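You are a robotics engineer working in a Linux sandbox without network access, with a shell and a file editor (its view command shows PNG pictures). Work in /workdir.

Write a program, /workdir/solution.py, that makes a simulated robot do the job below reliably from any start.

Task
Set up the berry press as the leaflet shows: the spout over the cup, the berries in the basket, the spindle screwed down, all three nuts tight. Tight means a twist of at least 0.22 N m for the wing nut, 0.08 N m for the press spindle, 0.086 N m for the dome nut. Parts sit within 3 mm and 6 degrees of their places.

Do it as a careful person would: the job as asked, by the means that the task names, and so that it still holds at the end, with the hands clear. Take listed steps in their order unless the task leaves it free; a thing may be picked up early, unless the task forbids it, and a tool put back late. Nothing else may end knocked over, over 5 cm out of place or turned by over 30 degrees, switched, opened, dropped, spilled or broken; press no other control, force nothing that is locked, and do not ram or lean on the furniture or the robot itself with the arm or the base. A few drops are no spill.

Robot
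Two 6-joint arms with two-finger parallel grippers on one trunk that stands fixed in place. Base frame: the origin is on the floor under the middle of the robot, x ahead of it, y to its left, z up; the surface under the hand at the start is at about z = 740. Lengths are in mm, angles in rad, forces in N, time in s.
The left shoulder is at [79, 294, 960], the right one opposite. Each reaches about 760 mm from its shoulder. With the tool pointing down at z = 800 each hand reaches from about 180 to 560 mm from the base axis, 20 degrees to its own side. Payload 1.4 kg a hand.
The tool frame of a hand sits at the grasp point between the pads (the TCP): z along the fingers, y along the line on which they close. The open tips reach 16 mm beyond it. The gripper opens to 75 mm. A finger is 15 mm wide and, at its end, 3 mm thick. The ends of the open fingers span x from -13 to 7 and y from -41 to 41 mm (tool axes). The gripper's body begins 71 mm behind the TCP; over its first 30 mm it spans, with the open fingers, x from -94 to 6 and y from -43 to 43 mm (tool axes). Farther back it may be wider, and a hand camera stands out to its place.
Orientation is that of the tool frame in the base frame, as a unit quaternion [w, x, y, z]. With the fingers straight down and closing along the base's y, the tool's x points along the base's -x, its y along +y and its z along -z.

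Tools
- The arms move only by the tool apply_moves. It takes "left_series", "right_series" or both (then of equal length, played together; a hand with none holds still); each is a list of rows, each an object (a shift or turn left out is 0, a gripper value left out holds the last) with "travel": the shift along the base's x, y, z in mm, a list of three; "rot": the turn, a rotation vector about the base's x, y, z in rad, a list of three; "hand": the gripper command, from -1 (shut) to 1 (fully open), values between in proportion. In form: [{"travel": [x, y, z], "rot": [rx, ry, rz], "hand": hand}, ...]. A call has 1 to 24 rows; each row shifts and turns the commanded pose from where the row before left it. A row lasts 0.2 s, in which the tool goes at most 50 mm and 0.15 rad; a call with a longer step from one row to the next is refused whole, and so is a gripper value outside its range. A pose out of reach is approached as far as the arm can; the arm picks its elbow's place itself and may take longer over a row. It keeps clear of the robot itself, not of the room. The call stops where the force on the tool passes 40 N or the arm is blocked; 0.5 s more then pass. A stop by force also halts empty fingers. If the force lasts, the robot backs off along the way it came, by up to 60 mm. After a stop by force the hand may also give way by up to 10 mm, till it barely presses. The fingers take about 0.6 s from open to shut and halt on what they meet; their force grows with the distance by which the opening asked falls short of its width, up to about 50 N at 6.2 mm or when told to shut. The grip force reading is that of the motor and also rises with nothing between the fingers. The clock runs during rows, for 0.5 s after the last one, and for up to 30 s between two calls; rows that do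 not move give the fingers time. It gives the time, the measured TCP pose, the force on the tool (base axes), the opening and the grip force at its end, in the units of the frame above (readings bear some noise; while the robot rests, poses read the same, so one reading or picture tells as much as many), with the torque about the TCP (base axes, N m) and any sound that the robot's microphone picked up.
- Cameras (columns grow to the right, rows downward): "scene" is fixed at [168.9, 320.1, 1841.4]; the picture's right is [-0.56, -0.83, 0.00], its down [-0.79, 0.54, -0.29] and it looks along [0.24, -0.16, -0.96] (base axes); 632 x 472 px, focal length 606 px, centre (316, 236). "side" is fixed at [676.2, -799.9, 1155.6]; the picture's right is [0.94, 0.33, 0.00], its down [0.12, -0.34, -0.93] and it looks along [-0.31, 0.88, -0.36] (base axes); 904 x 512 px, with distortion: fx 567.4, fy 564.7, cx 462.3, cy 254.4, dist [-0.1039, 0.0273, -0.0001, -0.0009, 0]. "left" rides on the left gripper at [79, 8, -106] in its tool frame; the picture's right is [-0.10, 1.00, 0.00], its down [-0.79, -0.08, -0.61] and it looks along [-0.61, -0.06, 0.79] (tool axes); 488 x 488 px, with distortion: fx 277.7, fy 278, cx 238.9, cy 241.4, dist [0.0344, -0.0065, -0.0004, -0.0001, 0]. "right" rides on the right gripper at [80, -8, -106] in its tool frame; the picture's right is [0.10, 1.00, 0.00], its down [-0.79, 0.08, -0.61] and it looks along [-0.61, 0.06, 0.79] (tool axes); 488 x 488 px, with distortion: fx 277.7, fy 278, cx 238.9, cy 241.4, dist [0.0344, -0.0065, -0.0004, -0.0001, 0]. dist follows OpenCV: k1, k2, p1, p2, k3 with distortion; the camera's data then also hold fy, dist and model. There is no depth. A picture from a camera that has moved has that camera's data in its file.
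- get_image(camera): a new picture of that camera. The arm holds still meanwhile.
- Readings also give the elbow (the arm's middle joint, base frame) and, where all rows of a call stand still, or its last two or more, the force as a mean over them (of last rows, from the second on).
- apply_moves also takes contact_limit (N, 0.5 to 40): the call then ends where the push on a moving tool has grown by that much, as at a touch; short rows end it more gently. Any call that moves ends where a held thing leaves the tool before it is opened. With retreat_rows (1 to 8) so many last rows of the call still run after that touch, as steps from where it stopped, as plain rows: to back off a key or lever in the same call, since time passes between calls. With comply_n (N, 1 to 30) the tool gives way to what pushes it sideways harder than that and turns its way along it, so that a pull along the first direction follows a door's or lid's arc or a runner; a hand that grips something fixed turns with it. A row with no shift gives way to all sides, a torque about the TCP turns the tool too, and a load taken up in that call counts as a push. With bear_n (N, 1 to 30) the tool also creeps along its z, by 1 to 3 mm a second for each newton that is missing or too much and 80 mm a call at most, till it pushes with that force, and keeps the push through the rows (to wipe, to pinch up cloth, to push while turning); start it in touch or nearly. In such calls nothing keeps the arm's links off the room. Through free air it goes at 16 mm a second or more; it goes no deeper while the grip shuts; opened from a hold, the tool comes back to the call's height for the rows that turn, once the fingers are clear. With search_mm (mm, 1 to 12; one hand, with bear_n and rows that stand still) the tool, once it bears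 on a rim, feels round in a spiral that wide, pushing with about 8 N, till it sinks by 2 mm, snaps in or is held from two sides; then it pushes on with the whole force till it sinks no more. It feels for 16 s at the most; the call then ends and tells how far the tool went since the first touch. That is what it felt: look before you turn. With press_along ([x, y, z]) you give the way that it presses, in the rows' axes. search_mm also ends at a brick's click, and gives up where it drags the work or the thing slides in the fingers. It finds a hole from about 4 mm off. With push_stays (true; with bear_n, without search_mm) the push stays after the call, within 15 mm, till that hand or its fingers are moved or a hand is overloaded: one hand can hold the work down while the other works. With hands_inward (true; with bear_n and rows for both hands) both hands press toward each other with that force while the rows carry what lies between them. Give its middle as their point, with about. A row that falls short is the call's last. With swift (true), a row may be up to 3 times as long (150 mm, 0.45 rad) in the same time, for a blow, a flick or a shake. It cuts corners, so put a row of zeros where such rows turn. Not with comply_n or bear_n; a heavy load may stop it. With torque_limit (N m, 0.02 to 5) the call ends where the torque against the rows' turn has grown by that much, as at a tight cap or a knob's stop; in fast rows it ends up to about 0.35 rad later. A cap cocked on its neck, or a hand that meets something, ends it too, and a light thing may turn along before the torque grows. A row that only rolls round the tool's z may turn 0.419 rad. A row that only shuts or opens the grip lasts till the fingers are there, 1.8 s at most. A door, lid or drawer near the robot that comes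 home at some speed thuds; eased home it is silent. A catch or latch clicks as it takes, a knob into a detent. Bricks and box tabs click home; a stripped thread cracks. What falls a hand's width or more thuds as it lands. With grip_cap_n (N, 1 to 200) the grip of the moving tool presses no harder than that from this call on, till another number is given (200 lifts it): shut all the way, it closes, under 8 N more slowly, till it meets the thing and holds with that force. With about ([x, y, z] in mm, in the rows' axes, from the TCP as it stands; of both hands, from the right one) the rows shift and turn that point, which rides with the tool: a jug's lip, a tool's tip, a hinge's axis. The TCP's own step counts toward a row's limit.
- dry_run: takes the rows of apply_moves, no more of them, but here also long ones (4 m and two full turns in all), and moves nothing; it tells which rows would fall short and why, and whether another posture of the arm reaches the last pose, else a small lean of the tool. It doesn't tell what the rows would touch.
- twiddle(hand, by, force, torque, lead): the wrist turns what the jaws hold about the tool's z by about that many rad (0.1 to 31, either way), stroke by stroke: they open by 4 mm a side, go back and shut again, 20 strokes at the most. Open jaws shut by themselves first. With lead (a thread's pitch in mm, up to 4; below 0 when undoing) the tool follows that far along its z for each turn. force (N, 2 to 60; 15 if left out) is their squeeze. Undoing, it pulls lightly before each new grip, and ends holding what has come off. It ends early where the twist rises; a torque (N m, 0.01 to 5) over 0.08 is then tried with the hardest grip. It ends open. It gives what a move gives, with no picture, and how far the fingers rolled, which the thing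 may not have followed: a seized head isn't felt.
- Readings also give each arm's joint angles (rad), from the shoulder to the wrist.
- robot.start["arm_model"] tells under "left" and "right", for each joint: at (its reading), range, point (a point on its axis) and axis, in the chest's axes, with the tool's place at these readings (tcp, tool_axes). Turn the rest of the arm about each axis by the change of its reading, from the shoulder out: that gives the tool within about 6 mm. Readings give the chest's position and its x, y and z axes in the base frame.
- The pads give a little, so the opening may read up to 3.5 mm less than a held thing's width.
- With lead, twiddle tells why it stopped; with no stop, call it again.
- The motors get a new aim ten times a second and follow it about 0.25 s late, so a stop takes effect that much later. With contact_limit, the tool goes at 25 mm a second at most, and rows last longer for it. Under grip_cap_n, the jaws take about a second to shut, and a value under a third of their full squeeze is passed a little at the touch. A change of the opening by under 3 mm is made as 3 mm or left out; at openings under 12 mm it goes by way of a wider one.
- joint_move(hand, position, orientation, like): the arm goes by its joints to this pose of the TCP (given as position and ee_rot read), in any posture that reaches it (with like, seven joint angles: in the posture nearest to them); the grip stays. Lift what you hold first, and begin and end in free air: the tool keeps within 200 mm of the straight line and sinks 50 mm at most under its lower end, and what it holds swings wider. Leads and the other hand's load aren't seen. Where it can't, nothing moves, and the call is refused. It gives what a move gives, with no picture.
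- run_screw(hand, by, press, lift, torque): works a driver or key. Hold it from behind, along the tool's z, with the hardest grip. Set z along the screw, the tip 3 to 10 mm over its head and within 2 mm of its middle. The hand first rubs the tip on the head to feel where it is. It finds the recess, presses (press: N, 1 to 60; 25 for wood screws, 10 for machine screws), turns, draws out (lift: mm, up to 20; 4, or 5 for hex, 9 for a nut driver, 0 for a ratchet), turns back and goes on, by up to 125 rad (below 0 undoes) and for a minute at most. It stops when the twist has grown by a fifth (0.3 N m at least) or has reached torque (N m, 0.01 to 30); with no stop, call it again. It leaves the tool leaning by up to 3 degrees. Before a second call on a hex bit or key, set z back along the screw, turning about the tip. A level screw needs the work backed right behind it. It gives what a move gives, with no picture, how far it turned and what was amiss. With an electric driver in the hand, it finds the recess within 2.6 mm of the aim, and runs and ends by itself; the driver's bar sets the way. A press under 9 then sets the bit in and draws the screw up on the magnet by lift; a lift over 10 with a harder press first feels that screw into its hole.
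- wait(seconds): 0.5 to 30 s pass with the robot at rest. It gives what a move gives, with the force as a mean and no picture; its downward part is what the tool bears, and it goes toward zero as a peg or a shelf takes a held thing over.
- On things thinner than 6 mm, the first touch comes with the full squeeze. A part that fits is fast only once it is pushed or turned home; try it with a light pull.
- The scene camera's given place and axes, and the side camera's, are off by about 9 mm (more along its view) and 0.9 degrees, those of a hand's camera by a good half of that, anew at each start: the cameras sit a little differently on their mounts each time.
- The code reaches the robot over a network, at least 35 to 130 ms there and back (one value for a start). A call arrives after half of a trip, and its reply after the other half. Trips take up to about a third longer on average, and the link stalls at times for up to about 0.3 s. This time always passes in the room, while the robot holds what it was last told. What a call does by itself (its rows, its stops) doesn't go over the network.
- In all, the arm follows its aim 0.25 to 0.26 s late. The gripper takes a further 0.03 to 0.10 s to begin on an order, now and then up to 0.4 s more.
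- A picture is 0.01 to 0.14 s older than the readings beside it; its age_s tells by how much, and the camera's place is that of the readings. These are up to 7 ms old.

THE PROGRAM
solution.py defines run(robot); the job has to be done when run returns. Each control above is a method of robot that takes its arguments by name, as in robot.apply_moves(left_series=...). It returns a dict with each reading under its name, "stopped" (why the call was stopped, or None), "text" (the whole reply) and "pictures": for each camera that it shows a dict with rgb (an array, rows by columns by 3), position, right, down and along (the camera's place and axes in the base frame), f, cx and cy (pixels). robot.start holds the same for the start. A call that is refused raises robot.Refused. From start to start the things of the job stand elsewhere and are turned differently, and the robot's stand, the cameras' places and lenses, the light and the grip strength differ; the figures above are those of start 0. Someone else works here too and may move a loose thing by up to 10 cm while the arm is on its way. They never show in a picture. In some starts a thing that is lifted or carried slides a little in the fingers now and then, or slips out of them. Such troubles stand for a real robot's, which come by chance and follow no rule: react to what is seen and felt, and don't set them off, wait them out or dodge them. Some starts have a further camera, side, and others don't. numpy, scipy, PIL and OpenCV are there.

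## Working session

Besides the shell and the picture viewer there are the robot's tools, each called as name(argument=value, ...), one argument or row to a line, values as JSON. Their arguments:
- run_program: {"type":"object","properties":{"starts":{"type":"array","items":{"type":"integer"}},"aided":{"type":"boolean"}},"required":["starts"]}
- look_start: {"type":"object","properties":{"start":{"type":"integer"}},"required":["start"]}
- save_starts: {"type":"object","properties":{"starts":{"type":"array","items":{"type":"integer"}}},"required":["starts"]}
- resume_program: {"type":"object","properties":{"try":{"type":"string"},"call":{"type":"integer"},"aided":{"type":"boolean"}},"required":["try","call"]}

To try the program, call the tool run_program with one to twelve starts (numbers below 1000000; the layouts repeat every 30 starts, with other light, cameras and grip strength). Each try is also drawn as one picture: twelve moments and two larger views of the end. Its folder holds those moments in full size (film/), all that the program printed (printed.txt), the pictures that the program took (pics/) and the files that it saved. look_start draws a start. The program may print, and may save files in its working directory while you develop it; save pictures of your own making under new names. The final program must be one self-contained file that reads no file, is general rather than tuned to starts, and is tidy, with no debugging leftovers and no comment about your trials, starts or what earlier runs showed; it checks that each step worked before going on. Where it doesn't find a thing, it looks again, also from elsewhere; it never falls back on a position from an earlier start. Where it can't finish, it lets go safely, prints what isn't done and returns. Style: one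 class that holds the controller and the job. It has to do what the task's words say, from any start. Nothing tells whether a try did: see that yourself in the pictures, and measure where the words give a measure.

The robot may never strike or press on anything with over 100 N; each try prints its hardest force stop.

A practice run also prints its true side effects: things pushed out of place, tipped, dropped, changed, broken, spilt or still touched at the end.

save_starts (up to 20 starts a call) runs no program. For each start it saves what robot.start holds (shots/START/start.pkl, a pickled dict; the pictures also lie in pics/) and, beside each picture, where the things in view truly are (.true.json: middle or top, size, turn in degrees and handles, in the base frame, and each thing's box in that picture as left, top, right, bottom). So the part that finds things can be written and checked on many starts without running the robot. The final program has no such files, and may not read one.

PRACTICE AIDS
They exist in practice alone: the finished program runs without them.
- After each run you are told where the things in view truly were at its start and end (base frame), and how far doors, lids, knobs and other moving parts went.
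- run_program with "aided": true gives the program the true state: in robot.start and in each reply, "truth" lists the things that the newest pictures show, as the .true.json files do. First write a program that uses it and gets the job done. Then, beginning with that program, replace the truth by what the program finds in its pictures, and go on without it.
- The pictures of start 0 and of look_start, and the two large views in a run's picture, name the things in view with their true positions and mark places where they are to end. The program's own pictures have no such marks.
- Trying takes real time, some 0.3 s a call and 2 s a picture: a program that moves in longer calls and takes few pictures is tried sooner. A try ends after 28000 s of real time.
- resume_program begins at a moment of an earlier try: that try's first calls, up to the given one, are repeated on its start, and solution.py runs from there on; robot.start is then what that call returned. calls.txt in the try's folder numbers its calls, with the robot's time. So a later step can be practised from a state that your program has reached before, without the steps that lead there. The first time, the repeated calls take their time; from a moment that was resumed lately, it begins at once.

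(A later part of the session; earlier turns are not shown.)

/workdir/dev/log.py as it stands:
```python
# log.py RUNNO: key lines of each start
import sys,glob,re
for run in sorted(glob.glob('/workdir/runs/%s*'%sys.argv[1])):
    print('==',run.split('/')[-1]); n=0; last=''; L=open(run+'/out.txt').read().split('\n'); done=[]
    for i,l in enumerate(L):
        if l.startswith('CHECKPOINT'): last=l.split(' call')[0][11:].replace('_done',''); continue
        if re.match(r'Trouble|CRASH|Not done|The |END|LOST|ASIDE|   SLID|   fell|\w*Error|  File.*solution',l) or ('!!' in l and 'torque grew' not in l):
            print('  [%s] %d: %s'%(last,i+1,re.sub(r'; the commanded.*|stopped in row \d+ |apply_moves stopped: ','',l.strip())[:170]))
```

run_program(
  starts=[72,73,74,75,76,77,78,79,80,81,82,83],
  aided=true,
)

```text
start 72: the program ran to its end; ended at 1163 s after 389 calls; force stops 0; side effects: none; picture: runs/047_start72/film.png
truly, at the start (base frame, mm): berry press frame middle [560.0, 46.0, 830.0], turned -95.0 degrees; enamel juice cup middle [496.0, 508.0, 757.0], turned -28.0 degrees; spouted juice pan middle [567.0, 281.0, 750.0], turned -119.0 degrees; grooved drain disc middle [337.0, 87.0, 745.0], turned 105.0 degrees; perforated press basket middle [592.0, 511.0, 774.0], turned 135.0 degrees; muslin berry parcel middle [419.0, 379.0, 761.0], turned -92.0 degrees; pressing plate middle [504.0, -310.0, 756.0], turned 87.0 degrees; press yoke middle [706.0, -267.0, 750.0], turned 137.0 degrees; cross handle middle [411.0, -157.0, 745.0], turned 59.0 degrees; wing nut middle [373.0, -13.0, 750.0], turned -25.0 degrees; wing nut middle [572.0, -321.0, 750.0], turned -13.0 degrees; press spindle middle [407.0, 139.0, 751.0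], turned -160.0 degrees; dome nut middle [339.0, -350.0, 750.0], turned -113.0 degrees; spindle holder middle [545.0, -110.0, 753.0], turned -90.0 degrees
truly, at the end (base frame, mm): berry press frame middle [560.0, 46.0, 830.0], turned -95.0 degrees; enamel juice cup middle [502.0, 50.0, 769.0], turned -49.0 degrees; spouted juice pan middle [577.0, 45.0, 802.0], turned -95.0 degrees; grooved drain disc middle [592.0, 44.0, 801.0], turned 89.0 degrees; perforated press basket middle [592.0, 44.0, 830.0], turned 115.0 degrees; muslin berry parcel middle [589.0, 44.0, 827.0], turned -159.0 degrees; pressing plate middle [504.0, -310.0, 756.0], turned 87.0 degrees; press yoke middle [706.0, -267.0, 750.0], turned 137.0 degrees; cross handle middle [411.0, -157.0, 745.0], turned 59.0 degrees; wing nut middle [373.0, -13.0, 750.0], turned -25.0 degrees; wing nut middle [572.0, -321.0, 750.0], turned -13.0 degrees; press spindle middle [407.0, 139.0, 752.0], turned -160.0 degrees; dome nut middle [339.0, -350.0, 750.0], turned -113.0 degrees

start 73: the program ran to its end; ended at 1474 s after 761 calls; force stops 0; side effects: none; picture: runs/047_start73/film.png
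truly, at the start (base frame, mm): berry press frame middle [542.0, 44.0, 830.0], turned 90.0 degrees; enamel juice cup middle [352.0, -85.0, 757.0], turned 10.0 degrees; spouted juice pan middle [453.0, 240.0, 750.0], turned -103.0 degrees; grooved drain disc middle [341.0, 122.0, 745.0], turned 131.0 degrees; perforated press basket middle [581.0, 295.0, 774.0], turned -169.0 degrees; muslin berry parcel middle [420.0, 447.0, 761.0], turned -70.0 degrees; pressing plate middle [417.0, -369.0, 756.0], turned -139.0 degrees; press yoke middle [641.0, -321.0, 750.0], turned 2.0 degrees; cross handle middle [689.0, -181.0, 745.0], turned -164.0 degrees; wing nut middle [508.0, -243.0, 750.0], turned -92.0 degrees; wing nut middle [405.0, 6.0, 750.0], turned 122.0 degrees; press spindle middle [346.0, -277.0, 751.0], turned -178.0 degrees; dome nut middle [302.0, -199.0, 750.0], turned 121.0 degrees; spindle holder middle [495.0, -160.0, 753.0], turned -90.0 degrees
truly, at the end (base frame, mm): berry press frame middle [473.0, 301.0, 830.0], turned 103.0 degrees; enamel juice cup middle [531.0, 313.0, 769.0], turned 63.0 degrees; spouted juice pan middle [456.0, 295.0, 802.0], turned 103.0 degrees; grooved drain disc middle [441.0, 291.0, 801.0], turned 162.0 degrees; perforated press basket middle [442.0, 290.0, 830.0], turned 173.0 degrees; muslin berry parcel middle [438.0, 292.0, 827.0], turned -107.0 degrees; pressing plate middle [441.0, 290.0, 864.0], turned -68.0 degrees; press yoke middle [440.0, 292.0, 902.0], turned -77.0 degrees; cross handle middle [440.0, 292.0, 943.0], turned -78.0 degrees; wing nut middle [459.0, 215.0, 918.0], turned -125.0 degrees; wing nut middle [422.0, 371.0, 918.0], turned -173.0 degrees; press spindle middle [440.0, 292.0, 918.0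], turned -95.0 degrees; dome nut middle [440.0, 292.0, 958.0], turned 120.0 degrees

start 74: the program ran to its end; ended at 1132 s after 358 calls; force stops 0; side effects: none; picture: runs/047_start74/film.png
truly, at the start (base frame, mm): berry press frame middle [529.0, 124.0, 830.0], turned -94.0 degrees; enamel juice cup middle [505.0, 563.0, 757.0], turned -126.0 degrees; spouted juice pan middle [582.0, 352.0, 750.0], turned -153.0 degrees; grooved drain disc middle [386.0, 389.0, 745.0], turned 142.0 degrees; perforated press basket middle [661.0, 482.0, 774.0], turned -92.0 degrees; muslin berry parcel middle [397.0, 488.0, 761.0], turned -122.0 degrees; pressing plate middle [373.0, 128.0, 756.0], turned -123.0 degrees; press yoke middle [693.0, -44.0, 750.0], turned 12.0 degrees; cross handle middle [701.0, -198.0, 745.0], turned -38.0 degrees; wing nut middle [430.0, -284.0, 750.0], turned -47.0 degrees; wing nut middle [359.0, -145.0, 750.0], turned 98.0 degrees; press spindle middle [594.0, -212.0, 751.0], turned -105.0 degrees; dome nut middle [463.0, -144.0, 750.0], turned 161.0 degrees; spindle holder middle [545.0, -60.0, 753.0], turned -90.0 degrees
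truly, at the end (base frame, mm): berry press frame middle [529.0, 124.0, 830.0], turned -94.0 degrees; enamel juice cup middle [469.0, 127.0, 769.0], turned -160.0 degrees; spouted juice pan middle [546.0, 123.0, 802.0], turned -94.0 degrees; grooved drain disc middle [562.0, 122.0, 801.0], turned 112.0 degrees; perforated press basket middle [561.0, 123.0, 830.0], turned -109.0 degrees; muslin berry parcel middle [560.0, 125.0, 827.0], turned -163.0 degrees; pressing plate middle [373.0, 128.0, 756.0], turned -123.0 degrees; press yoke middle [693.0, -44.0, 750.0], turned 12.0 degrees; cross handle middle [701.0, -198.0, 745.0], turned -38.0 degrees; wing nut middle [430.0, -284.0, 750.0], turned -47.0 degrees; wing nut middle [359.0, -145.0, 750.0], turned 98.0 degrees; press spindle middle [594.0, -212.0, 751.0], turned -105.0 degrees; dome nut middle [463.0, -144.0, 750.0], turned 161.0 degrees

start 75: the program ran to its end; ended at 1003 s after 333 calls; force stops 0; side effects: none; picture: runs/047_start75/film.png
truly, at the start (base frame, mm): berry press frame middle [390.0, 112.0, 830.0], turned -179.0 degrees; enamel juice cup middle [331.0, 476.0, 757.0], turned 46.0 degrees; spouted juice pan middle [580.0, 214.0, 750.0], turned 88.0 degrees; grooved drain disc middle [601.0, 387.0, 745.0], turned 30.0 degrees; perforated press basket middle [382.0, 383.0, 774.0], turned -15.0 degrees; muslin berry parcel middle [577.0, 528.0, 761.0], turned -77.0 degrees; pressing plate middle [489.0, -327.0, 756.0], turned 177.0 degrees; press yoke middle [712.0, -33.0, 750.0], turned -107.0 degrees; cross handle middle [554.0, -182.0, 745.0], turned 172.0 degrees; wing nut middle [558.0, 67.0, 750.0], turned 84.0 degrees; wing nut middle [351.0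, -114.0, 750.0], turned -124.0 degrees; press spindle middle [348.0, -235.0, 751.0], turned 126.0 degrees; dome nut middle [635.0, -108.0, 750.0], turned -90.0 degrees; spindle holder middle [495.0, -60.0, 753.0], turned -90.0 degrees
truly, at the end (base frame, mm): berry press frame middle [390.0, 112.0, 830.0], turned -179.0 degrees; enamel juice cup middle [389.0, 173.0, 769.0], turned -57.0 degrees; spouted juice pan middle [389.0, 95.0, 802.0], turned -178.0 degrees; grooved drain disc middle [389.0, 79.0, 801.0], turned -58.0 degrees; perforated press basket middle [388.0, 79.0, 830.0], turned -31.0 degrees; muslin berry parcel middle [385.0, 81.0, 827.0], turned -138.0 degrees; pressing plate middle [489.0, -327.0, 756.0], turned 177.0 degrees; press yoke middle [712.0, -33.0, 750.0], turned -107.0 degrees; cross handle middle [554.0, -182.0, 745.0], turned 172.0 degrees; wing nut middle [558.0, 67.0, 750.0], turned 84.0 degrees; wing nut middle [351.0, -114.0, 750.0], turned -124.0 degrees; press spindle middle [348.0, -235.0, 751.0], turned 126.0 degrees; dome nut middle [635.0, -108.0, 750.0], turned -90.0 degrees

start 76: the program ran to its end; ended at 1888 s after 1005 calls; force stops 0; side effects: bp spindle is still touched; picture: runs/047_start76/film.png
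truly, at the start (base frame, mm): berry press frame middle [477.0, 45.0, 830.0], turned 173.0 degrees; enamel juice cup middle [352.0, 197.0, 757.0], turned 100.0 degrees; spouted juice pan middle [487.0, 260.0, 750.0], turned -92.0 degrees; grooved drain disc middle [329.0, 370.0, 745.0], turned 76.0 degrees; perforated press basket middle [581.0, 389.0, 774.0], turned -8.0 degrees; muslin berry parcel middle [460.0, 413.0, 761.0], turned -98.0 degrees; pressing plate middle [449.0, -467.0, 756.0], turned -83.0 degrees; press yoke middle [636.0, -319.0, 750.0], turned -52.0 degrees; cross handle middle [485.0, -256.0, 745.0], turned -84.0 degrees; wing nut middle [595.0, -144.0, 750.0], turned 74.0 degrees; wing nut middle [301.0, -84.0, 750.0], turned -57.0 degrees; press spindle middle [330.0, -318.0, 751.0], turned -152.0 degrees; dome nut middle [441.0, -334.0, 750.0], turned -178.0 degrees; spindle holder middle [495.0, -160.0, 753.0], turned -90.0 degrees
truly, at the end (base frame, mm): berry press frame middle [387.0, 140.0, 830.0], turned 121.0 degrees; enamel juice cup middle [439.0, 169.0, 769.0], turned -39.0 degrees; spouted juice pan middle [372.0, 130.0, 802.0], turned 117.0 degrees; grooved drain disc middle [358.0, 124.0, 801.0], turned -76.0 degrees; perforated press basket middle [358.0, 124.0, 830.0], turned -85.0 degrees; muslin berry parcel middle [357.0, 127.0, 827.0], turned 158.0 degrees; pressing plate middle [358.0, 124.0, 864.0], turned -53.0 degrees; press yoke middle [358.0, 123.0, 902.0], turned -59.0 degrees; cross handle middle [485.0, -256.0, 745.0], turned -84.0 degrees; wing nut middle [398.0, 54.0, 918.0], turned -35.0 degrees; wing nut middle [317.0, 192.0, 918.0], turned -36.0 degrees; press spindle middle [362.0, 128.0, 972.0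], turned -166.0 degrees; dome nut middle [441.0, -334.0, 750.0], turned -178.0 degrees; spindle holder middle [495.0, -160.0, 753.0], turned -90.0 degrees; leaflet middle [744.0, 286.0, 873.0], turned -87.0 degrees

start 77: the program ran to its end; ended at 594 s after 275 calls; force stops 0; side effects: none; picture: runs/047_start77/film.png
truly, at the start (base frame, mm): berry press frame middle [492.0, -21.0, 830.0], turned 9.0 degrees; enamel juice cup middle [382.0, 378.0, 757.0], turned 115.0 degrees; spouted juice pan middle [351.0, 215.0, 750.0], turned 130.0 degrees; grooved drain disc middle [301.0, 51.0, 745.0], turned 39.0 degrees; perforated press basket middle [529.0, 177.0, 774.0], turned 47.0 degrees; muslin berry parcel middle [474.0, 359.0, 761.0], turned -60.0 degrees; pressing plate middle [454.0, -314.0, 756.0], turned -47.0 degrees; press yoke middle [737.0, -178.0, 750.0], turned 47.0 degrees; cross handle middle [428.0, -491.0, 745.0], turned -49.0 degrees; wing nut middle [663.0, -24.0, 750.0], turned -151.0 degrees; wing nut middle [299.0, -210.0, 750.0], turned -134.0 degrees; press spindle middle [382.0, -210.0, 751.0], turned -146.0 degrees; dome nut middle [277.0, -419.0, 750.0], turned 56.0 degrees; spindle holder middle [495.0, -210.0, 753.0], turned -90.0 degrees
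truly, at the end (base frame, mm): berry press frame middle [451.0, 93.0, 830.0], turned 65.0 degrees; enamel juice cup middle [505.0, 66.0, 769.0], turned 103.0 degrees; spouted juice pan middle [436.0, 100.0, 802.0], turned 66.0 degrees; grooved drain disc middle [422.0, 107.0, 801.0], turned 79.0 degrees; perforated press basket middle [423.0, 107.0, 830.0], turned 127.0 degrees; muslin berry parcel middle [420.0, 105.0, 827.0], turned -54.0 degrees; pressing plate middle [423.0, 106.0, 864.0], turned 49.0 degrees; press yoke middle [737.0, -178.0, 750.0], turned 47.0 degrees; cross handle middle [428.0, -491.0, 745.0], turned -49.0 degrees; wing nut middle [663.0, -24.0, 750.0], turned -151.0 degrees; wing nut middle [299.0, -210.0, 750.0], turned -134.0 degrees; press spindle middle [382.0, -210.0, 751.0], turned -146.0 degrees; dome nut middle [277.0, -419.0, 750.0], turned 56.0 degrees

start 78: the program ran to its end; ended at 1767 s after 880 calls; force stops 0; side effects: none; picture: runs/047_start78/film.png
truly, at the start (base frame, mm): berry press frame middle [492.0, 102.0, 830.0], turned 0.0 degrees; enamel juice cup middle [281.0, 198.0, 757.0], turned 152.0 degrees; spouted juice pan middle [513.0, 322.0, 750.0], turned 64.0 degrees; grooved drain disc middle [373.0, 357.0, 745.0], turned -34.0 degrees; perforated press basket middle [535.0, 514.0, 774.0], turned 87.0 degrees; muslin berry parcel middle [428.0, 472.0, 761.0], turned -109.0 degrees; pressing plate middle [344.0, -53.0, 756.0], turned -96.0 degrees; press yoke middle [628.0, -234.0, 750.0], turned 159.0 degrees; cross handle middle [394.0, -387.0, 745.0], turned -157.0 degrees; wing nut middle [515.0, -36.0, 750.0], turned -25.0 degrees; wing nut middle [525.0, -330.0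, 750.0], turned -157.0 degrees; press spindle middle [647.0, 79.0, 751.0], turned 163.0 degrees; dome nut middle [606.0, -119.0, 750.0], turned 130.0 degrees; spindle holder middle [495.0, -110.0, 753.0], turned -90.0 degrees
truly, at the end (base frame, mm): berry press frame middle [318.0, 120.0, 830.0], turned 11.0 degrees; enamel juice cup middle [332.0, 63.0, 770.0], turned 152.0 degrees; spouted juice pan middle [315.0, 138.0, 801.0], turned 12.0 degrees; grooved drain disc middle [312.0, 154.0, 800.0], turned -108.0 degrees; perforated press basket middle [312.0, 154.0, 829.0], turned 69.0 degrees; muslin berry parcel middle [309.0, 152.0, 826.0], turned -135.0 degrees; pressing plate middle [310.0, 154.0, 863.0], turned -55.0 degrees; press yoke middle [311.0, 154.0, 902.0], turned 11.0 degrees; cross handle middle [311.0, 154.0, 942.0], turned -79.0 degrees; wing nut middle [232.0, 139.0, 917.0], turned -55.0 degrees; wing nut middle [389.0, 169.0, 919.0], turned 141.0 degrees; press spindle middle [311.0, 154.0, 918.0], turned 146.0 degrees; dome nut middle [310.0, 154.0, 957.0], turned 99.0 degrees

start 79: the program ran to its end; ended at 1477 s after 708 calls; force stops 0; side effects: none; picture: runs/047_start79/film.png
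truly, at the start (base frame, mm): berry press frame middle [367.0, 86.0, 830.0], turned 13.0 degrees; enamel juice cup middle [547.0, 44.0, 757.0], turned -101.0 degrees; spouted juice pan middle [477.0, 295.0, 750.0], turned 88.0 degrees; grooved drain disc middle [319.0, 467.0, 745.0], turned 178.0 degrees; perforated press basket middle [475.0, 401.0, 774.0], turned -8.0 degrees; muslin berry parcel middle [342.0, 368.0, 761.0], turned -124.0 degrees; pressing plate middle [288.0, -191.0, 756.0], turned 13.0 degrees; press yoke middle [672.0, -55.0, 750.0], turned 18.0 degrees; cross handle middle [479.0, -374.0, 745.0], turned -36.0 degrees; wing nut middle [614.0, -336.0, 750.0], turned -12.0 degrees; wing nut middle [242.0, -72.0, 750.0], turned -83.0 degrees; press spindle middle [276.0, -301.0, 751.0], turned 176.0 degrees; dome nut middle [378.0, -249.0, 750.0], turned -67.0 degrees; leaflet middle [664.0, 367.0, 873.0], turned -90.0 degrees
truly, at the end (base frame, mm): berry press frame middle [367.0, 86.0, 830.0], turned 13.0 degrees; enamel juice cup middle [381.0, 29.0, 769.0], turned -162.0 degrees; spouted juice pan middle [362.0, 104.0, 802.0], turned 13.0 degrees; grooved drain disc middle [359.0, 120.0, 801.0], turned 89.0 degrees; perforated press basket middle [359.0, 120.0, 830.0], turned -7.0 degrees; muslin berry parcel middle [359.0, 123.0, 827.0], turned 172.0 degrees; pressing plate middle [359.0, 120.0, 864.0], turned 44.0 degrees; press yoke middle [359.0, 120.0, 902.0], turned 13.0 degrees; cross handle middle [359.0, 119.0, 943.0], turned 8.0 degrees; wing nut middle [282.0, 101.0, 918.0], turned 48.0 degrees; wing nut middle [438.0, 137.0, 918.0], turned -22.0 degrees; press spindle middle [359.0, 120.0, 918.0], turned -122.0 degrees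; dome nut middle [359.0, 120.0, 958.0], turned -25.0 degrees

start 80: the program ran to its end; ended at 1799 s after 949 calls; force stops 0; side effects: none; picture: runs/047_start80/film.png
truly, at the start (base frame, mm): berry press frame middle [455.0, 30.0, 830.0], turned -91.0 degrees; enamel juice cup middle [304.0, 80.0, 757.0], turned 17.0 degrees; spouted juice pan middle [441.0, 232.0, 750.0], turned -98.0 degrees; grooved drain disc middle [286.0, 297.0, 745.0], turned -57.0 degrees; perforated press basket middle [298.0, 444.0, 774.0], turned -143.0 degrees; muslin berry parcel middle [412.0, 402.0, 761.0], turned -121.0 degrees; pressing plate middle [297.0, -351.0, 756.0], turned -35.0 degrees; press yoke middle [720.0, -257.0, 750.0], turned -107.0 degrees; cross handle middle [545.0, -259.0, 745.0], turned -7.0 degrees; wing nut middle [239.0, -192.0, 750.0], turned -151.0 degrees; wing nut middle [349.0, -120.0, 750.0], turned 107.0 degrees; press spindle middle [618.0, -40.0, 752.0], turned 48.0 degrees; dome nut middle [492.0, -475.0, 750.0], turned 77.0 degrees; spindle holder middle [445.0, -160.0, 753.0], turned -90.0 degrees
truly, at the end (base frame, mm): berry press frame middle [377.0, 217.0, 830.0], turned -59.0 degrees; enamel juice cup middle [327.0, 185.0, 769.0], turned 94.0 degrees; spouted juice pan middle [392.0, 226.0, 802.0], turned -63.0 degrees; grooved drain disc middle [406.0, 233.0, 801.0], turned 0.0 degrees; perforated press basket middle [406.0, 232.0, 830.0], turned -142.0 degrees; muslin berry parcel middle [403.0, 232.0, 827.0], turned -137.0 degrees; pressing plate middle [406.0, 231.0, 864.0], turned -21.0 degrees; press yoke middle [405.0, 234.0, 902.0], turned -59.0 degrees; cross handle middle [406.0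, 234.0, 943.0], turned 170.0 degrees; wing nut middle [364.0, 303.0, 918.0], turned 0.0 degrees; wing nut middle [447.0, 166.0, 918.0], turned 162.0 degrees; press spindle middle [405.0, 234.0, 918.0], turned 175.0 degrees; dome nut middle [405.0, 234.0, 961.0], turned -158.0 degrees

start 81: the program ran to its end; ended at 966 s after 501 calls; force stops 1, the hardest at 40 N; side effects: none; picture: runs/047_start81/film.png
truly, at the start (base frame, mm): berry press frame middle [474.0, 144.0, 830.0], turned 2.0 degrees; enamel juice cup middle [364.0, 296.0, 757.0], turned -90.0 degrees; spouted juice pan middle [588.0, 421.0, 750.0], turned -92.0 degrees; grooved drain disc middle [543.0, 296.0, 745.0], turned -112.0 degrees; perforated press basket middle [359.0, 453.0, 774.0], turned 155.0 degrees; muslin berry parcel middle [566.0, 520.0, 761.0], turned -73.0 degrees; pressing plate middle [350.0, -238.0, 756.0], turned 111.0 degrees; press yoke middle [356.0, -74.0, 750.0], turned 106.0 degrees; cross handle middle [627.0, -238.0, 745.0], turned 30.0 degrees; wing nut middle [674.0, -115.0, 750.0], turned 78.0 degrees; wing nut middle [470.0, -363.0, 750.0], turned -89.0 degrees; press spindle middle [637.0, 153.0, 751.0], turned 166.0 degrees; dome nut middle [511.0, -217.0, 750.0], turned 42.0 degrees; spindle holder middle [495.0, -60.0, 753.0], turned -90.0 degrees
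truly, at the end (base frame, mm): berry press frame middle [401.0, 141.0, 830.0], turned 8.0 degrees; enamel juice cup middle [411.0, 82.0, 769.0], turned -152.0 degrees; spouted juice pan middle [400.0, 159.0, 802.0], turned 9.0 degrees; grooved drain disc middle [398.0, 175.0, 801.0], turned 155.0 degrees; perforated press basket middle [397.0, 175.0, 830.0], turned 136.0 degrees; muslin berry parcel middle [394.0, 176.0, 827.0], turned -109.0 degrees; pressing plate middle [397.0, 175.0, 864.0], turned 173.0 degrees; press yoke middle [397.0, 175.0, 902.0], turned -172.0 degrees; cross handle middle [627.0, -238.0, 745.0], turned 30.0 degrees; wing nut middle [317.0, 164.0, 918.0], turned 136.0 degrees; wing nut middle [476.0, 185.0, 918.0], turned 48.0 degrees; press spindle middle [637.0, 151.0, 752.0], turned -178.0 degrees; dome nut middle [511.0, -217.0, 750.0], turned 42.0 degrees; spindle holder middle [495.0, -60.0, 753.0], turned -90.0 degrees; leaflet middle [779.0, 370.0, 873.0], turned -90.0 degrees

start 82: the program ran to its end; ended at 1084 s after 394 calls; force stops 0; side effects: none; picture: runs/047_start82/film.png
truly, at the start (base frame, mm): berry press frame middle [617.0, -70.0, 830.0], turned -88.0 degrees; enamel juice cup middle [376.0, -58.0, 757.0], turned -147.0 degrees; spouted juice pan middle [419.0, 98.0, 750.0], turned -91.0 degrees; grooved drain disc middle [372.0, 215.0, 745.0], turned -110.0 degrees; perforated press basket middle [586.0, 161.0, 774.0], turned -3.0 degrees; muslin berry parcel middle [565.0, 334.0, 761.0], turned -116.0 degrees; pressing plate middle [446.0, -427.0, 756.0], turned -97.0 degrees; press yoke middle [727.0, -371.0, 750.0], turned 161.0 degrees; cross handle middle [555.0,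 -358.0, 745.0], turned 151.0 degrees; wing nut middle [481.0, -509.0, 750.0], turned -13.0 degrees; wing nut middle [463.0, -317.0, 750.0], turned 6.0 degrees; press spindle middle [361.0, -384.0, 751.0], turned 65.0 degrees; dome nut middle [429.0, -202.0, 750.0], turned 90.0 degrees; spindle holder middle [545.0, -260.0, 753.0], turned -90.0 degrees
truly, at the end (base frame, mm): berry press frame middle [617.0, -70.0, 830.0], turned -88.0 degrees; enamel juice cup middle [557.0, -73.0, 769.0], turned -178.0 degrees; spouted juice pan middle [635.0, -71.0, 802.0], turned -87.0 degrees; grooved drain disc middle [650.0, -71.0, 801.0], turned -157.0 degrees; perforated press basket middle [650.0, -71.0, 830.0], turned -50.0 degrees; muslin berry parcel middle [652.0, -71.0, 827.0], turned -161.0 degrees; pressing plate middle [446.0, -427.0, 756.0], turned -97.0 degrees; press yoke middle [727.0, -371.0, 750.0], turned 161.0 degrees; cross handle middle [555.0, -358.0, 745.0], turned 151.0 degrees; wing nut middle [481.0, -509.0, 750.0], turned -13.0 degrees; wing nut middle [463.0, -317.0, 750.0], turned 6.0 degrees; press spindle middle [361.0, -384.0, 751.0], turned 65.0 degrees; dome nut middle [429.0, -202.0, 750.0], turned 90.0 degrees

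start 83: the program ran to its end; ended at 1068 s after 368 calls; force stops 0; side effects: none; picture: runs/047_start83/film.png
truly, at the start (base frame, mm): berry press frame middle [489.0, 130.0, 830.0], turned 179.0 degrees; enamel juice cup middle [385.0, 462.0, 757.0], turned 32.0 degrees; spouted juice pan middle [562.0, 337.0, 750.0], turned 72.0 degrees; grooved drain disc middle [378.0, 307.0, 745.0], turned -81.0 degrees; perforated press basket middle [501.0, 543.0, 774.0], turned 21.0 degrees; muslin berry parcel middle [428.0, 388.0, 761.0], turned -99.0 degrees; pressing plate middle [376.0, -106.0, 756.0], turned 57.0 degrees; press yoke middle [608.0, -239.0, 750.0], turned 4.0 degrees; cross handle middle [431.0, -315.0, 745.0], turned -162.0 degrees; wing nut middle [621.0, -357.0, 750.0], turned 15.0 degrees; wing nut middle [522.0, -306.0, 750.0], turned 34.0 degrees; press spindle middle [649.0, -10.0, 751.0], turned -14.0 degrees; dome nut middle [376.0, -10.0, 750.0], turned 13.0 degrees; spindle holder middle [545.0, -110.0, 753.0], turned -90.0 degrees
truly, at the end (base frame, mm): berry press frame middle [489.0, 130.0, 830.0], turned 179.0 degrees; enamel juice cup middle [490.0, 189.0, 769.0], turned -91.0 degrees; spouted juice pan middle [488.0, 111.0, 802.0], turned 179.0 degrees; grooved drain disc middle [488.0, 95.0, 801.0], turned -157.0 degrees; perforated press basket middle [487.0, 96.0, 830.0], turned -11.0 degrees; muslin berry parcel middle [484.0, 97.0, 827.0], turned -145.0 degrees; pressing plate middle [376.0, -106.0, 756.0], turned 57.0 degrees; press yoke middle [608.0, -239.0, 750.0], turned 4.0 degrees; cross handle middle [431.0, -315.0, 745.0], turned -162.0 degrees; wing nut middle [621.0, -357.0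, 750.0], turned 15.0 degrees; wing nut middle [522.0, -306.0, 750.0], turned 34.0 degrees; press spindle middle [649.0, -10.0, 751.0], turned -14.0 degrees; dome nut middle [376.0, -10.0, 750.0], turned 13.0 degrees
```

```bash
cd /workdir && python3 dev/log.py 047 | cut -c1-190
```

```text
== 047_start72
  [cup] 123: Trouble: the pan is not where it was
  [basket] 264: Trouble: the fingers do not let go of the berries
  [basket] 265: LOST berries [602.91  13.25 840.63]
  [basket] 398: Trouble: the berries is not found
  [basket] 538: Trouble: the berries is not found
  [basket] 700: Trouble: the berries is not found
  [basket] 827: Trouble: the berries is not found
  [basket] 968: Trouble: the berries is not found
  [basket] 969: Not done: berries, plate, yoke, wing 1, wing 2, spindle, handle, dome (6 tries failed).
  [basket] 970: END t 1163.2 cpu 430.366001417 calls 389
== 047_start73
  [disc] 168: Trouble: the basket is not where it was
  [plate] 306: Trouble: the yoke is not where it was
  [wing 2] 637: Trouble: the spindle does not go in
  [dome] 772: The press is set up.
  [dome] 773: END t 1474.1 cpu 145.82894833 calls 761
== 047_start74
  [basket] 229: Trouble: the fingers do not let go of the berries
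  [basket] 230: LOST berries [566.74 122.48 839.87]
  [basket] 395: Trouble: the berries is not found
  [basket] 551: Trouble: the berries is not found
  [basket] 708: Trouble: the berries is not found
  [basket] 866: Trouble: the berries is not found
  [basket] 1028: Trouble: the berries is not found
  [basket] 1029: Not done: berries, plate, yoke, wing 1, wing 2, spindle, handle, dome (6 tries failed).
  [basket] 1030: END t 1131.6 cpu 445.889172794 calls 358
== 047_start75
  [basket] 213: Trouble: the fingers do not let go of the berries
  [basket] 214: LOST berries [375.79  74.97 838.26]
  [basket] 418: Trouble: the berries is not found
  [basket] 611: Trouble: the berries is not found
  [basket] 700: fell short [ 0.68 -1.12 61.19 -0.64  0.28 -0.18] [ 0.23 -0.75  2.4   0.87  1.55 -0.05]
  [basket] 702: fell short [ 0.78 -1.03 60.39 -0.63  0.39 -0.19] [ 0.23 -0.75  2.4   0.87  1.55 -0.05]
  [basket] 704: fell short [ 0.88 -0.93 59.39 -0.63  0.39 -0.19] [ 0.23 -0.75  2.41  0.87  1.55 -0.05]
  [basket] 705: Trouble: the left arm fell short
  [basket] 893: Trouble: the berries is not found
  [basket] 981: fell short [ 0.26 -2.29 60.7  -0.29 -0.1  -0.72] [ 0.25 -0.76  2.41  0.87  1.56 -0.05]
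  [basket] 983: fell short [ 0.58 -1.8  59.9  -0.22 -0.07 -0.56] [ 0.25 -0.76  2.41  0.87  1.56 -0.05]
  [basket] 985: fell short [ 0.57 -1.89 59.9  -0.21 -0.07 -0.56] [ 0.25 -0.76  2.41  0.87  1.56 -0.05]
  [basket] 986: Trouble: the left arm fell short
  [basket] 987: Not done: berries, plate, yoke, wing 1, wing 2, spindle, handle, dome (6 tries failed).
  [basket] 988: END t 1002.7 cpu 411.19141534 calls 333
== 047_start76
  [berries] 326: Trouble: the plate does not go in
  [plate] 475: Trouble: the yoke does not go in
  [yoke] 573: Trouble: the wing 1 does not go in
  [wing 2] 819: Trouble: the spindle does not go in
  [wing 2] 921: Trouble: the spindle does not go in
  [wing 2] 946: SLID [-19.58 -11.22  -0.78  -7.67  15.23   0.02]
  [wing 2] 1034: Trouble: the spindle does not go in
  [wing 2] 1036: Trouble: there is no place to put the spindle down
  [wing 2] 1037: Trouble: there is no place to put the spindle down
  [wing 2] 1038: Trouble: there is no place to put the spindle down
  [wing 2] 1039: Not done: spindle, handle, dome (6 tries failed).
  [wing 2] 1040: Trouble: there is no place to put the spindle down
  [wing 2] 1041: Trouble: there is no place to put the spindle down
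  [wing 2] 1042: Trouble: there is no place to put the spindle down
  [wing 2] 1043: Trouble: there is no place to put the spindle down
  [wing 2] 1044: Trouble: there is no place to put the spindle down
  [wing 2] 1045: Trouble: there is no place to put the spindle down
  [wing 2] 1046: The hands could not be withdrawn.
  [wing 2] 1047: END t 1888.2 cpu 173.172532667 calls 1005
== 047_start77
  [cup] 132: SLID [ 2.83  0.57 -1.1  -0.36 -4.4  -0.02]
  [plate] 299: Trouble: the yoke is not where it was
  [plate] 316: Trouble: the yoke is not where it was
  [plate] 333: Trouble: the yoke is not where it was
  [plate] 350: Trouble: the yoke is not where it was
  [plate] 367: Trouble: the yoke is not where it was
  [plate] 384: Trouble: the yoke is not where it was
  [plate] 385: Not done: yoke, wing 1, wing 2, spindle, handle, dome (6 tries failed).
  [plate] 386: END t 593.9 cpu 149.303534256 calls 275
== 047_start78
  [plate] 255: Trouble: the left arm was stopped: out of reach
  [plate] 288: Trouble: the left arm was stopped: out of reach
  [plate] 365: SLID [ 1.85  0.09  0.97  0.11 -3.25 -0.19]
  [plate] 367: Trouble: the yoke does not go in
  [wing 1] 522: fell short [ 17.01 -18.73  -0.68  -2.94  -1.82  -3.14] [ 0.91  0.91  0.72  0.96  1.41 -0.26]
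  [wing 1] 523: fell short [ 17.03 -18.6   -0.67  -2.78  -1.91  -2.92] [ 0.91  0.91  0.73  0.95  1.41 -0.27]
  [wing 1] 524: fell short [ 17.03 -18.71  -0.06  -2.72  -2.    -2.94] [ 0.91  0.9   0.74  0.95  1.41 -0.27]
  [wing 1] 525: Trouble: the right arm fell short
  [spindle] 803: Trouble: the handle does not go in
  [dome] 919: The press is set up.
  [dome] 920: END t 1766.7 cpu 253.071518528 calls 880
== 047_start79
  [plate] 247: Trouble: the yoke is not where it was
  [plate] 286: SLID [ -4.64  -1.5  -14.98  -3.35  14.67  -0.48]
  [plate] 295: SLID [-0.33 -0.12 11.01  1.72 -5.66  0.03]
  [wing 2] 494: Trouble: the spindle is not where it was
  [wing 2] 521: Trouble: the spindle is not where it was
  [wing 2] 541: Trouble: the spindle is not where it was
  [wing 2] 565: Trouble: the spindle is not where it was
  [dome] 751: The press is set up.
  [dome] 752: END t 1476.8 cpu 204.221208224 calls 708
== 047_start80
  [wing 2] 481: SLID [ 2.51  6.07  3.86  0.46 -1.51  0.  ]
  [wing 2] 576: Trouble: the spindle does not go in
  [wing 2] 680: Trouble: the spindle does not go in
  [spindle] 873: Trouble: the handle does not go in
  [handle] 934: Trouble: the fingers missed the dome
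  [handle] 941: Trouble: the fingers missed the dome
  [handle] 953: Trouble: the fingers missed the dome
  [handle] 963: Trouble: the fingers missed the dome
  [handle] 973: Trouble: the fingers missed the dome
  [handle] 986: Trouble: the fingers missed the dome
  [handle] 987: Not done: dome (6 tries failed).
  [handle] 988: END t 1799.4 cpu 193.750450353 calls 949
== 047_start81
  [wing 2] 493: !! call 435 (left hand): the arm was blocked (forearm on something outside)
  [wing 2] 494: Trouble: the left arm was stopped: (left hand): the arm was blocked (forearm on something outside)
  [wing 2] 495: !! call 439 joint_move stopped: stopped (left hand): the force on the tool passed its limit at 40 N (the readings are from after the stop)
  [wing 2] 497: fell short [-24.17   4.26 -24.44   0.11  -3.1   -4.49] [ 0.41  1.07  1.13  0.6   1.95 -1.98]
  [wing 2] 498: !! call 444 (left hand): the arm was blocked (forearm on something outside)
  [wing 2] 499: Trouble: the left arm was stopped: (left hand): the arm was blocked (forearm on something outside)
  [wing 2] 504: fell short [ 8.22 -2.55  1.36  1.06  7.31  3.96] [0.25 1.26 0.48 0.71 1.6  0.1 ]
  [wing 2] 506: fell short [20.49 -6.17 21.05  0.27  3.8   3.07] [0.25 1.25 0.44 0.69 1.59 0.09]
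  [wing 2] 508: fell short [18.14 -5.45 10.05  0.66  5.36  2.43] [0.25 1.31 0.36 0.75 1.59 0.08]
  [wing 2] 509: Trouble: the left arm fell short
  [wing 2] 510: !! call 462 (left hand): the arm was blocked
  [wing 2] 511: !! call 463 (left hand): the arm was blocked
  [wing 2] 512: !! call 464 (left hand): the arm was blocked (hand on something outside)
  [wing 2] 513: Trouble: the left arm was stopped: (left hand): the arm was blocked (hand on something outside)
  [wing 2] 514: !! call 466 (left hand): the arm was blocked (hand on something outside)
  [wing 2] 515: !! call 467 (left hand): the arm was blocked
  [wing 2] 517: fell short [ 6.77  0.23 35.76  0.86  2.55 -0.71] [ 0.17  1.2   0.48  0.76  1.19 -0.46]
  [wing 2] 519: fell short [11.16 -2.81 35.85  0.8   1.73 -0.93] [ 0.17  1.23  0.43  0.77  1.19 -0.46]
  [wing 2] 520: !! call 476 (left hand): the arm was blocked
  [wing 2] 521: Trouble: the left arm was stopped: (left hand): the arm was blocked
  [wing 2] 522: !! call 478 (left hand): the arm was blocked
  [wing 2] 523: !! call 479 (left hand): the arm was blocked
  [wing 2] 524: !! call 480 (left hand): the arm was blocked
  [wing 2] 525: Trouble: the left arm was stopped: (left hand): the arm was blocked
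  [wing 2] 526: Not done: spindle, handle, dome (6 tries failed).
  [wing 2] 527: !! call 481 (left hand): the arm was blocked
  [wing 2] 528: Trouble: the left arm was stopped: (left hand): the arm was blocked
  [wing 2] 529: !! call 483 (left hand): the arm was blocked
  [wing 2] 530: !! call 484 (left hand): the arm was blocked
  [wing 2] 531: !! call 485 (left hand): the arm was blocked
  [wing 2] 532: Trouble: the left arm was stopped: (left hand): the arm was blocked
  [wing 2] 533: !! call 487 (left hand): the arm was blocked
  [wing 2] 534: !! call 488 (left hand): the arm was blocked
  [wing 2] 535: !! call 489 (left hand): the arm was blocked
  [wing 2] 536: Trouble: the left arm was stopped: (left hand): the arm was blocked
  [wing 2] 537: !! call 491 (left hand): the arm was blocked
  [wing 2] 538: !! call 492 (left hand): the arm was blocked
  [wing 2] 539: !! call 493 (left hand): the arm was blocked
  [wing 2] 540: Trouble: the left arm was stopped: (left hand): the arm was blocked
  [wing 2] 541: !! call 495 (left hand): the arm was blocked
  [wing 2] 542: !! call 496 (left hand): the arm was blocked
  [wing 2] 543: !! call 497 (left hand): the arm was blocked
  [wing 2] 544: Trouble: the left arm was stopped: (left hand): the arm was blocked
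  [wing 2] 545: !! call 499 (left hand): the arm was blocked
  [wing 2] 546: !! call 500 (left hand): the arm was blocked
  [wing 2] 547: !! call 501 (left hand): the arm was blocked
  [wing 2] 548: Trouble: the left arm was stopped: (left hand): the arm was blocked
  [wing 2] 549: The hands could not be withdrawn.
  [wing 2] 550: END t 965.5 cpu 127.602827829 calls 501
== 047_start82
  [disc] 218: SLID [-8.69 -0.08  4.69  0.04  2.57  0.01]
  [basket] 273: Trouble: the fingers do not let go of the berries
  [basket] 274: LOST berries [640.74 -82.03 840.62]
  [basket] 425: Trouble: the berries is not found
  [basket] 600: Trouble: the berries is not found
  [basket] 775: Trouble: the berries is not found
  [basket] 954: Trouble: the berries is not found
  [basket] 1130: Trouble: the berries is not found
  [basket] 1131: Not done: berries, plate, yoke, wing 1, wing 2, spindle, handle, dome (6 tries failed).
  [basket] 1132: END t 1084.0 cpu 373.838884764 calls 394
== 047_start83
  [survey] 96: Trouble: the cup does not sit right
  [basket] 215: Trouble: the fingers do not let go of the berries
  [basket] 216: LOST berries [485.1   92.   837.08]
  [basket] 397: Trouble: the berries is not found
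  [basket] 574: Trouble: the berries is not found
  [basket] 774: Trouble: the berries is not found
  [basket] 973: Trouble: the berries is not found
  [basket] 1174: Trouble: the berries is not found
  [basket] 1175: Not done: berries, plate, yoke, wing 1, wing 2, spindle, handle, dome (6 tries failed).
  [basket] 1176: END t 1067.5 cpu 424.144681194 calls 368
```

```bash
cd /workdir && wc -l src/*.py && ls runs | tail -20
```

```text
   244 src/p1_geometry.py
   203 src/p2_models.py
   288 src/p3_vision.py
   144 src/p4_arm.py
   286 src/p5_control.py
   231 src/p6_plan.py
   259 src/p7_handle.py
   115 src/p8_screw.py
   137 src/p9_drag.py
   188 src/pa_survey.py
   105 src/pb_job.py
  2200 total
045_start68
045_start69
045_start70
045_start71
046_start30
046_start33
046_start42
046_start65
047_start72
047_start73
047_start74
047_start75
047_start76
047_start77
047_start78
047_start79
047_start80
047_start81
047_start82
047_start83
```

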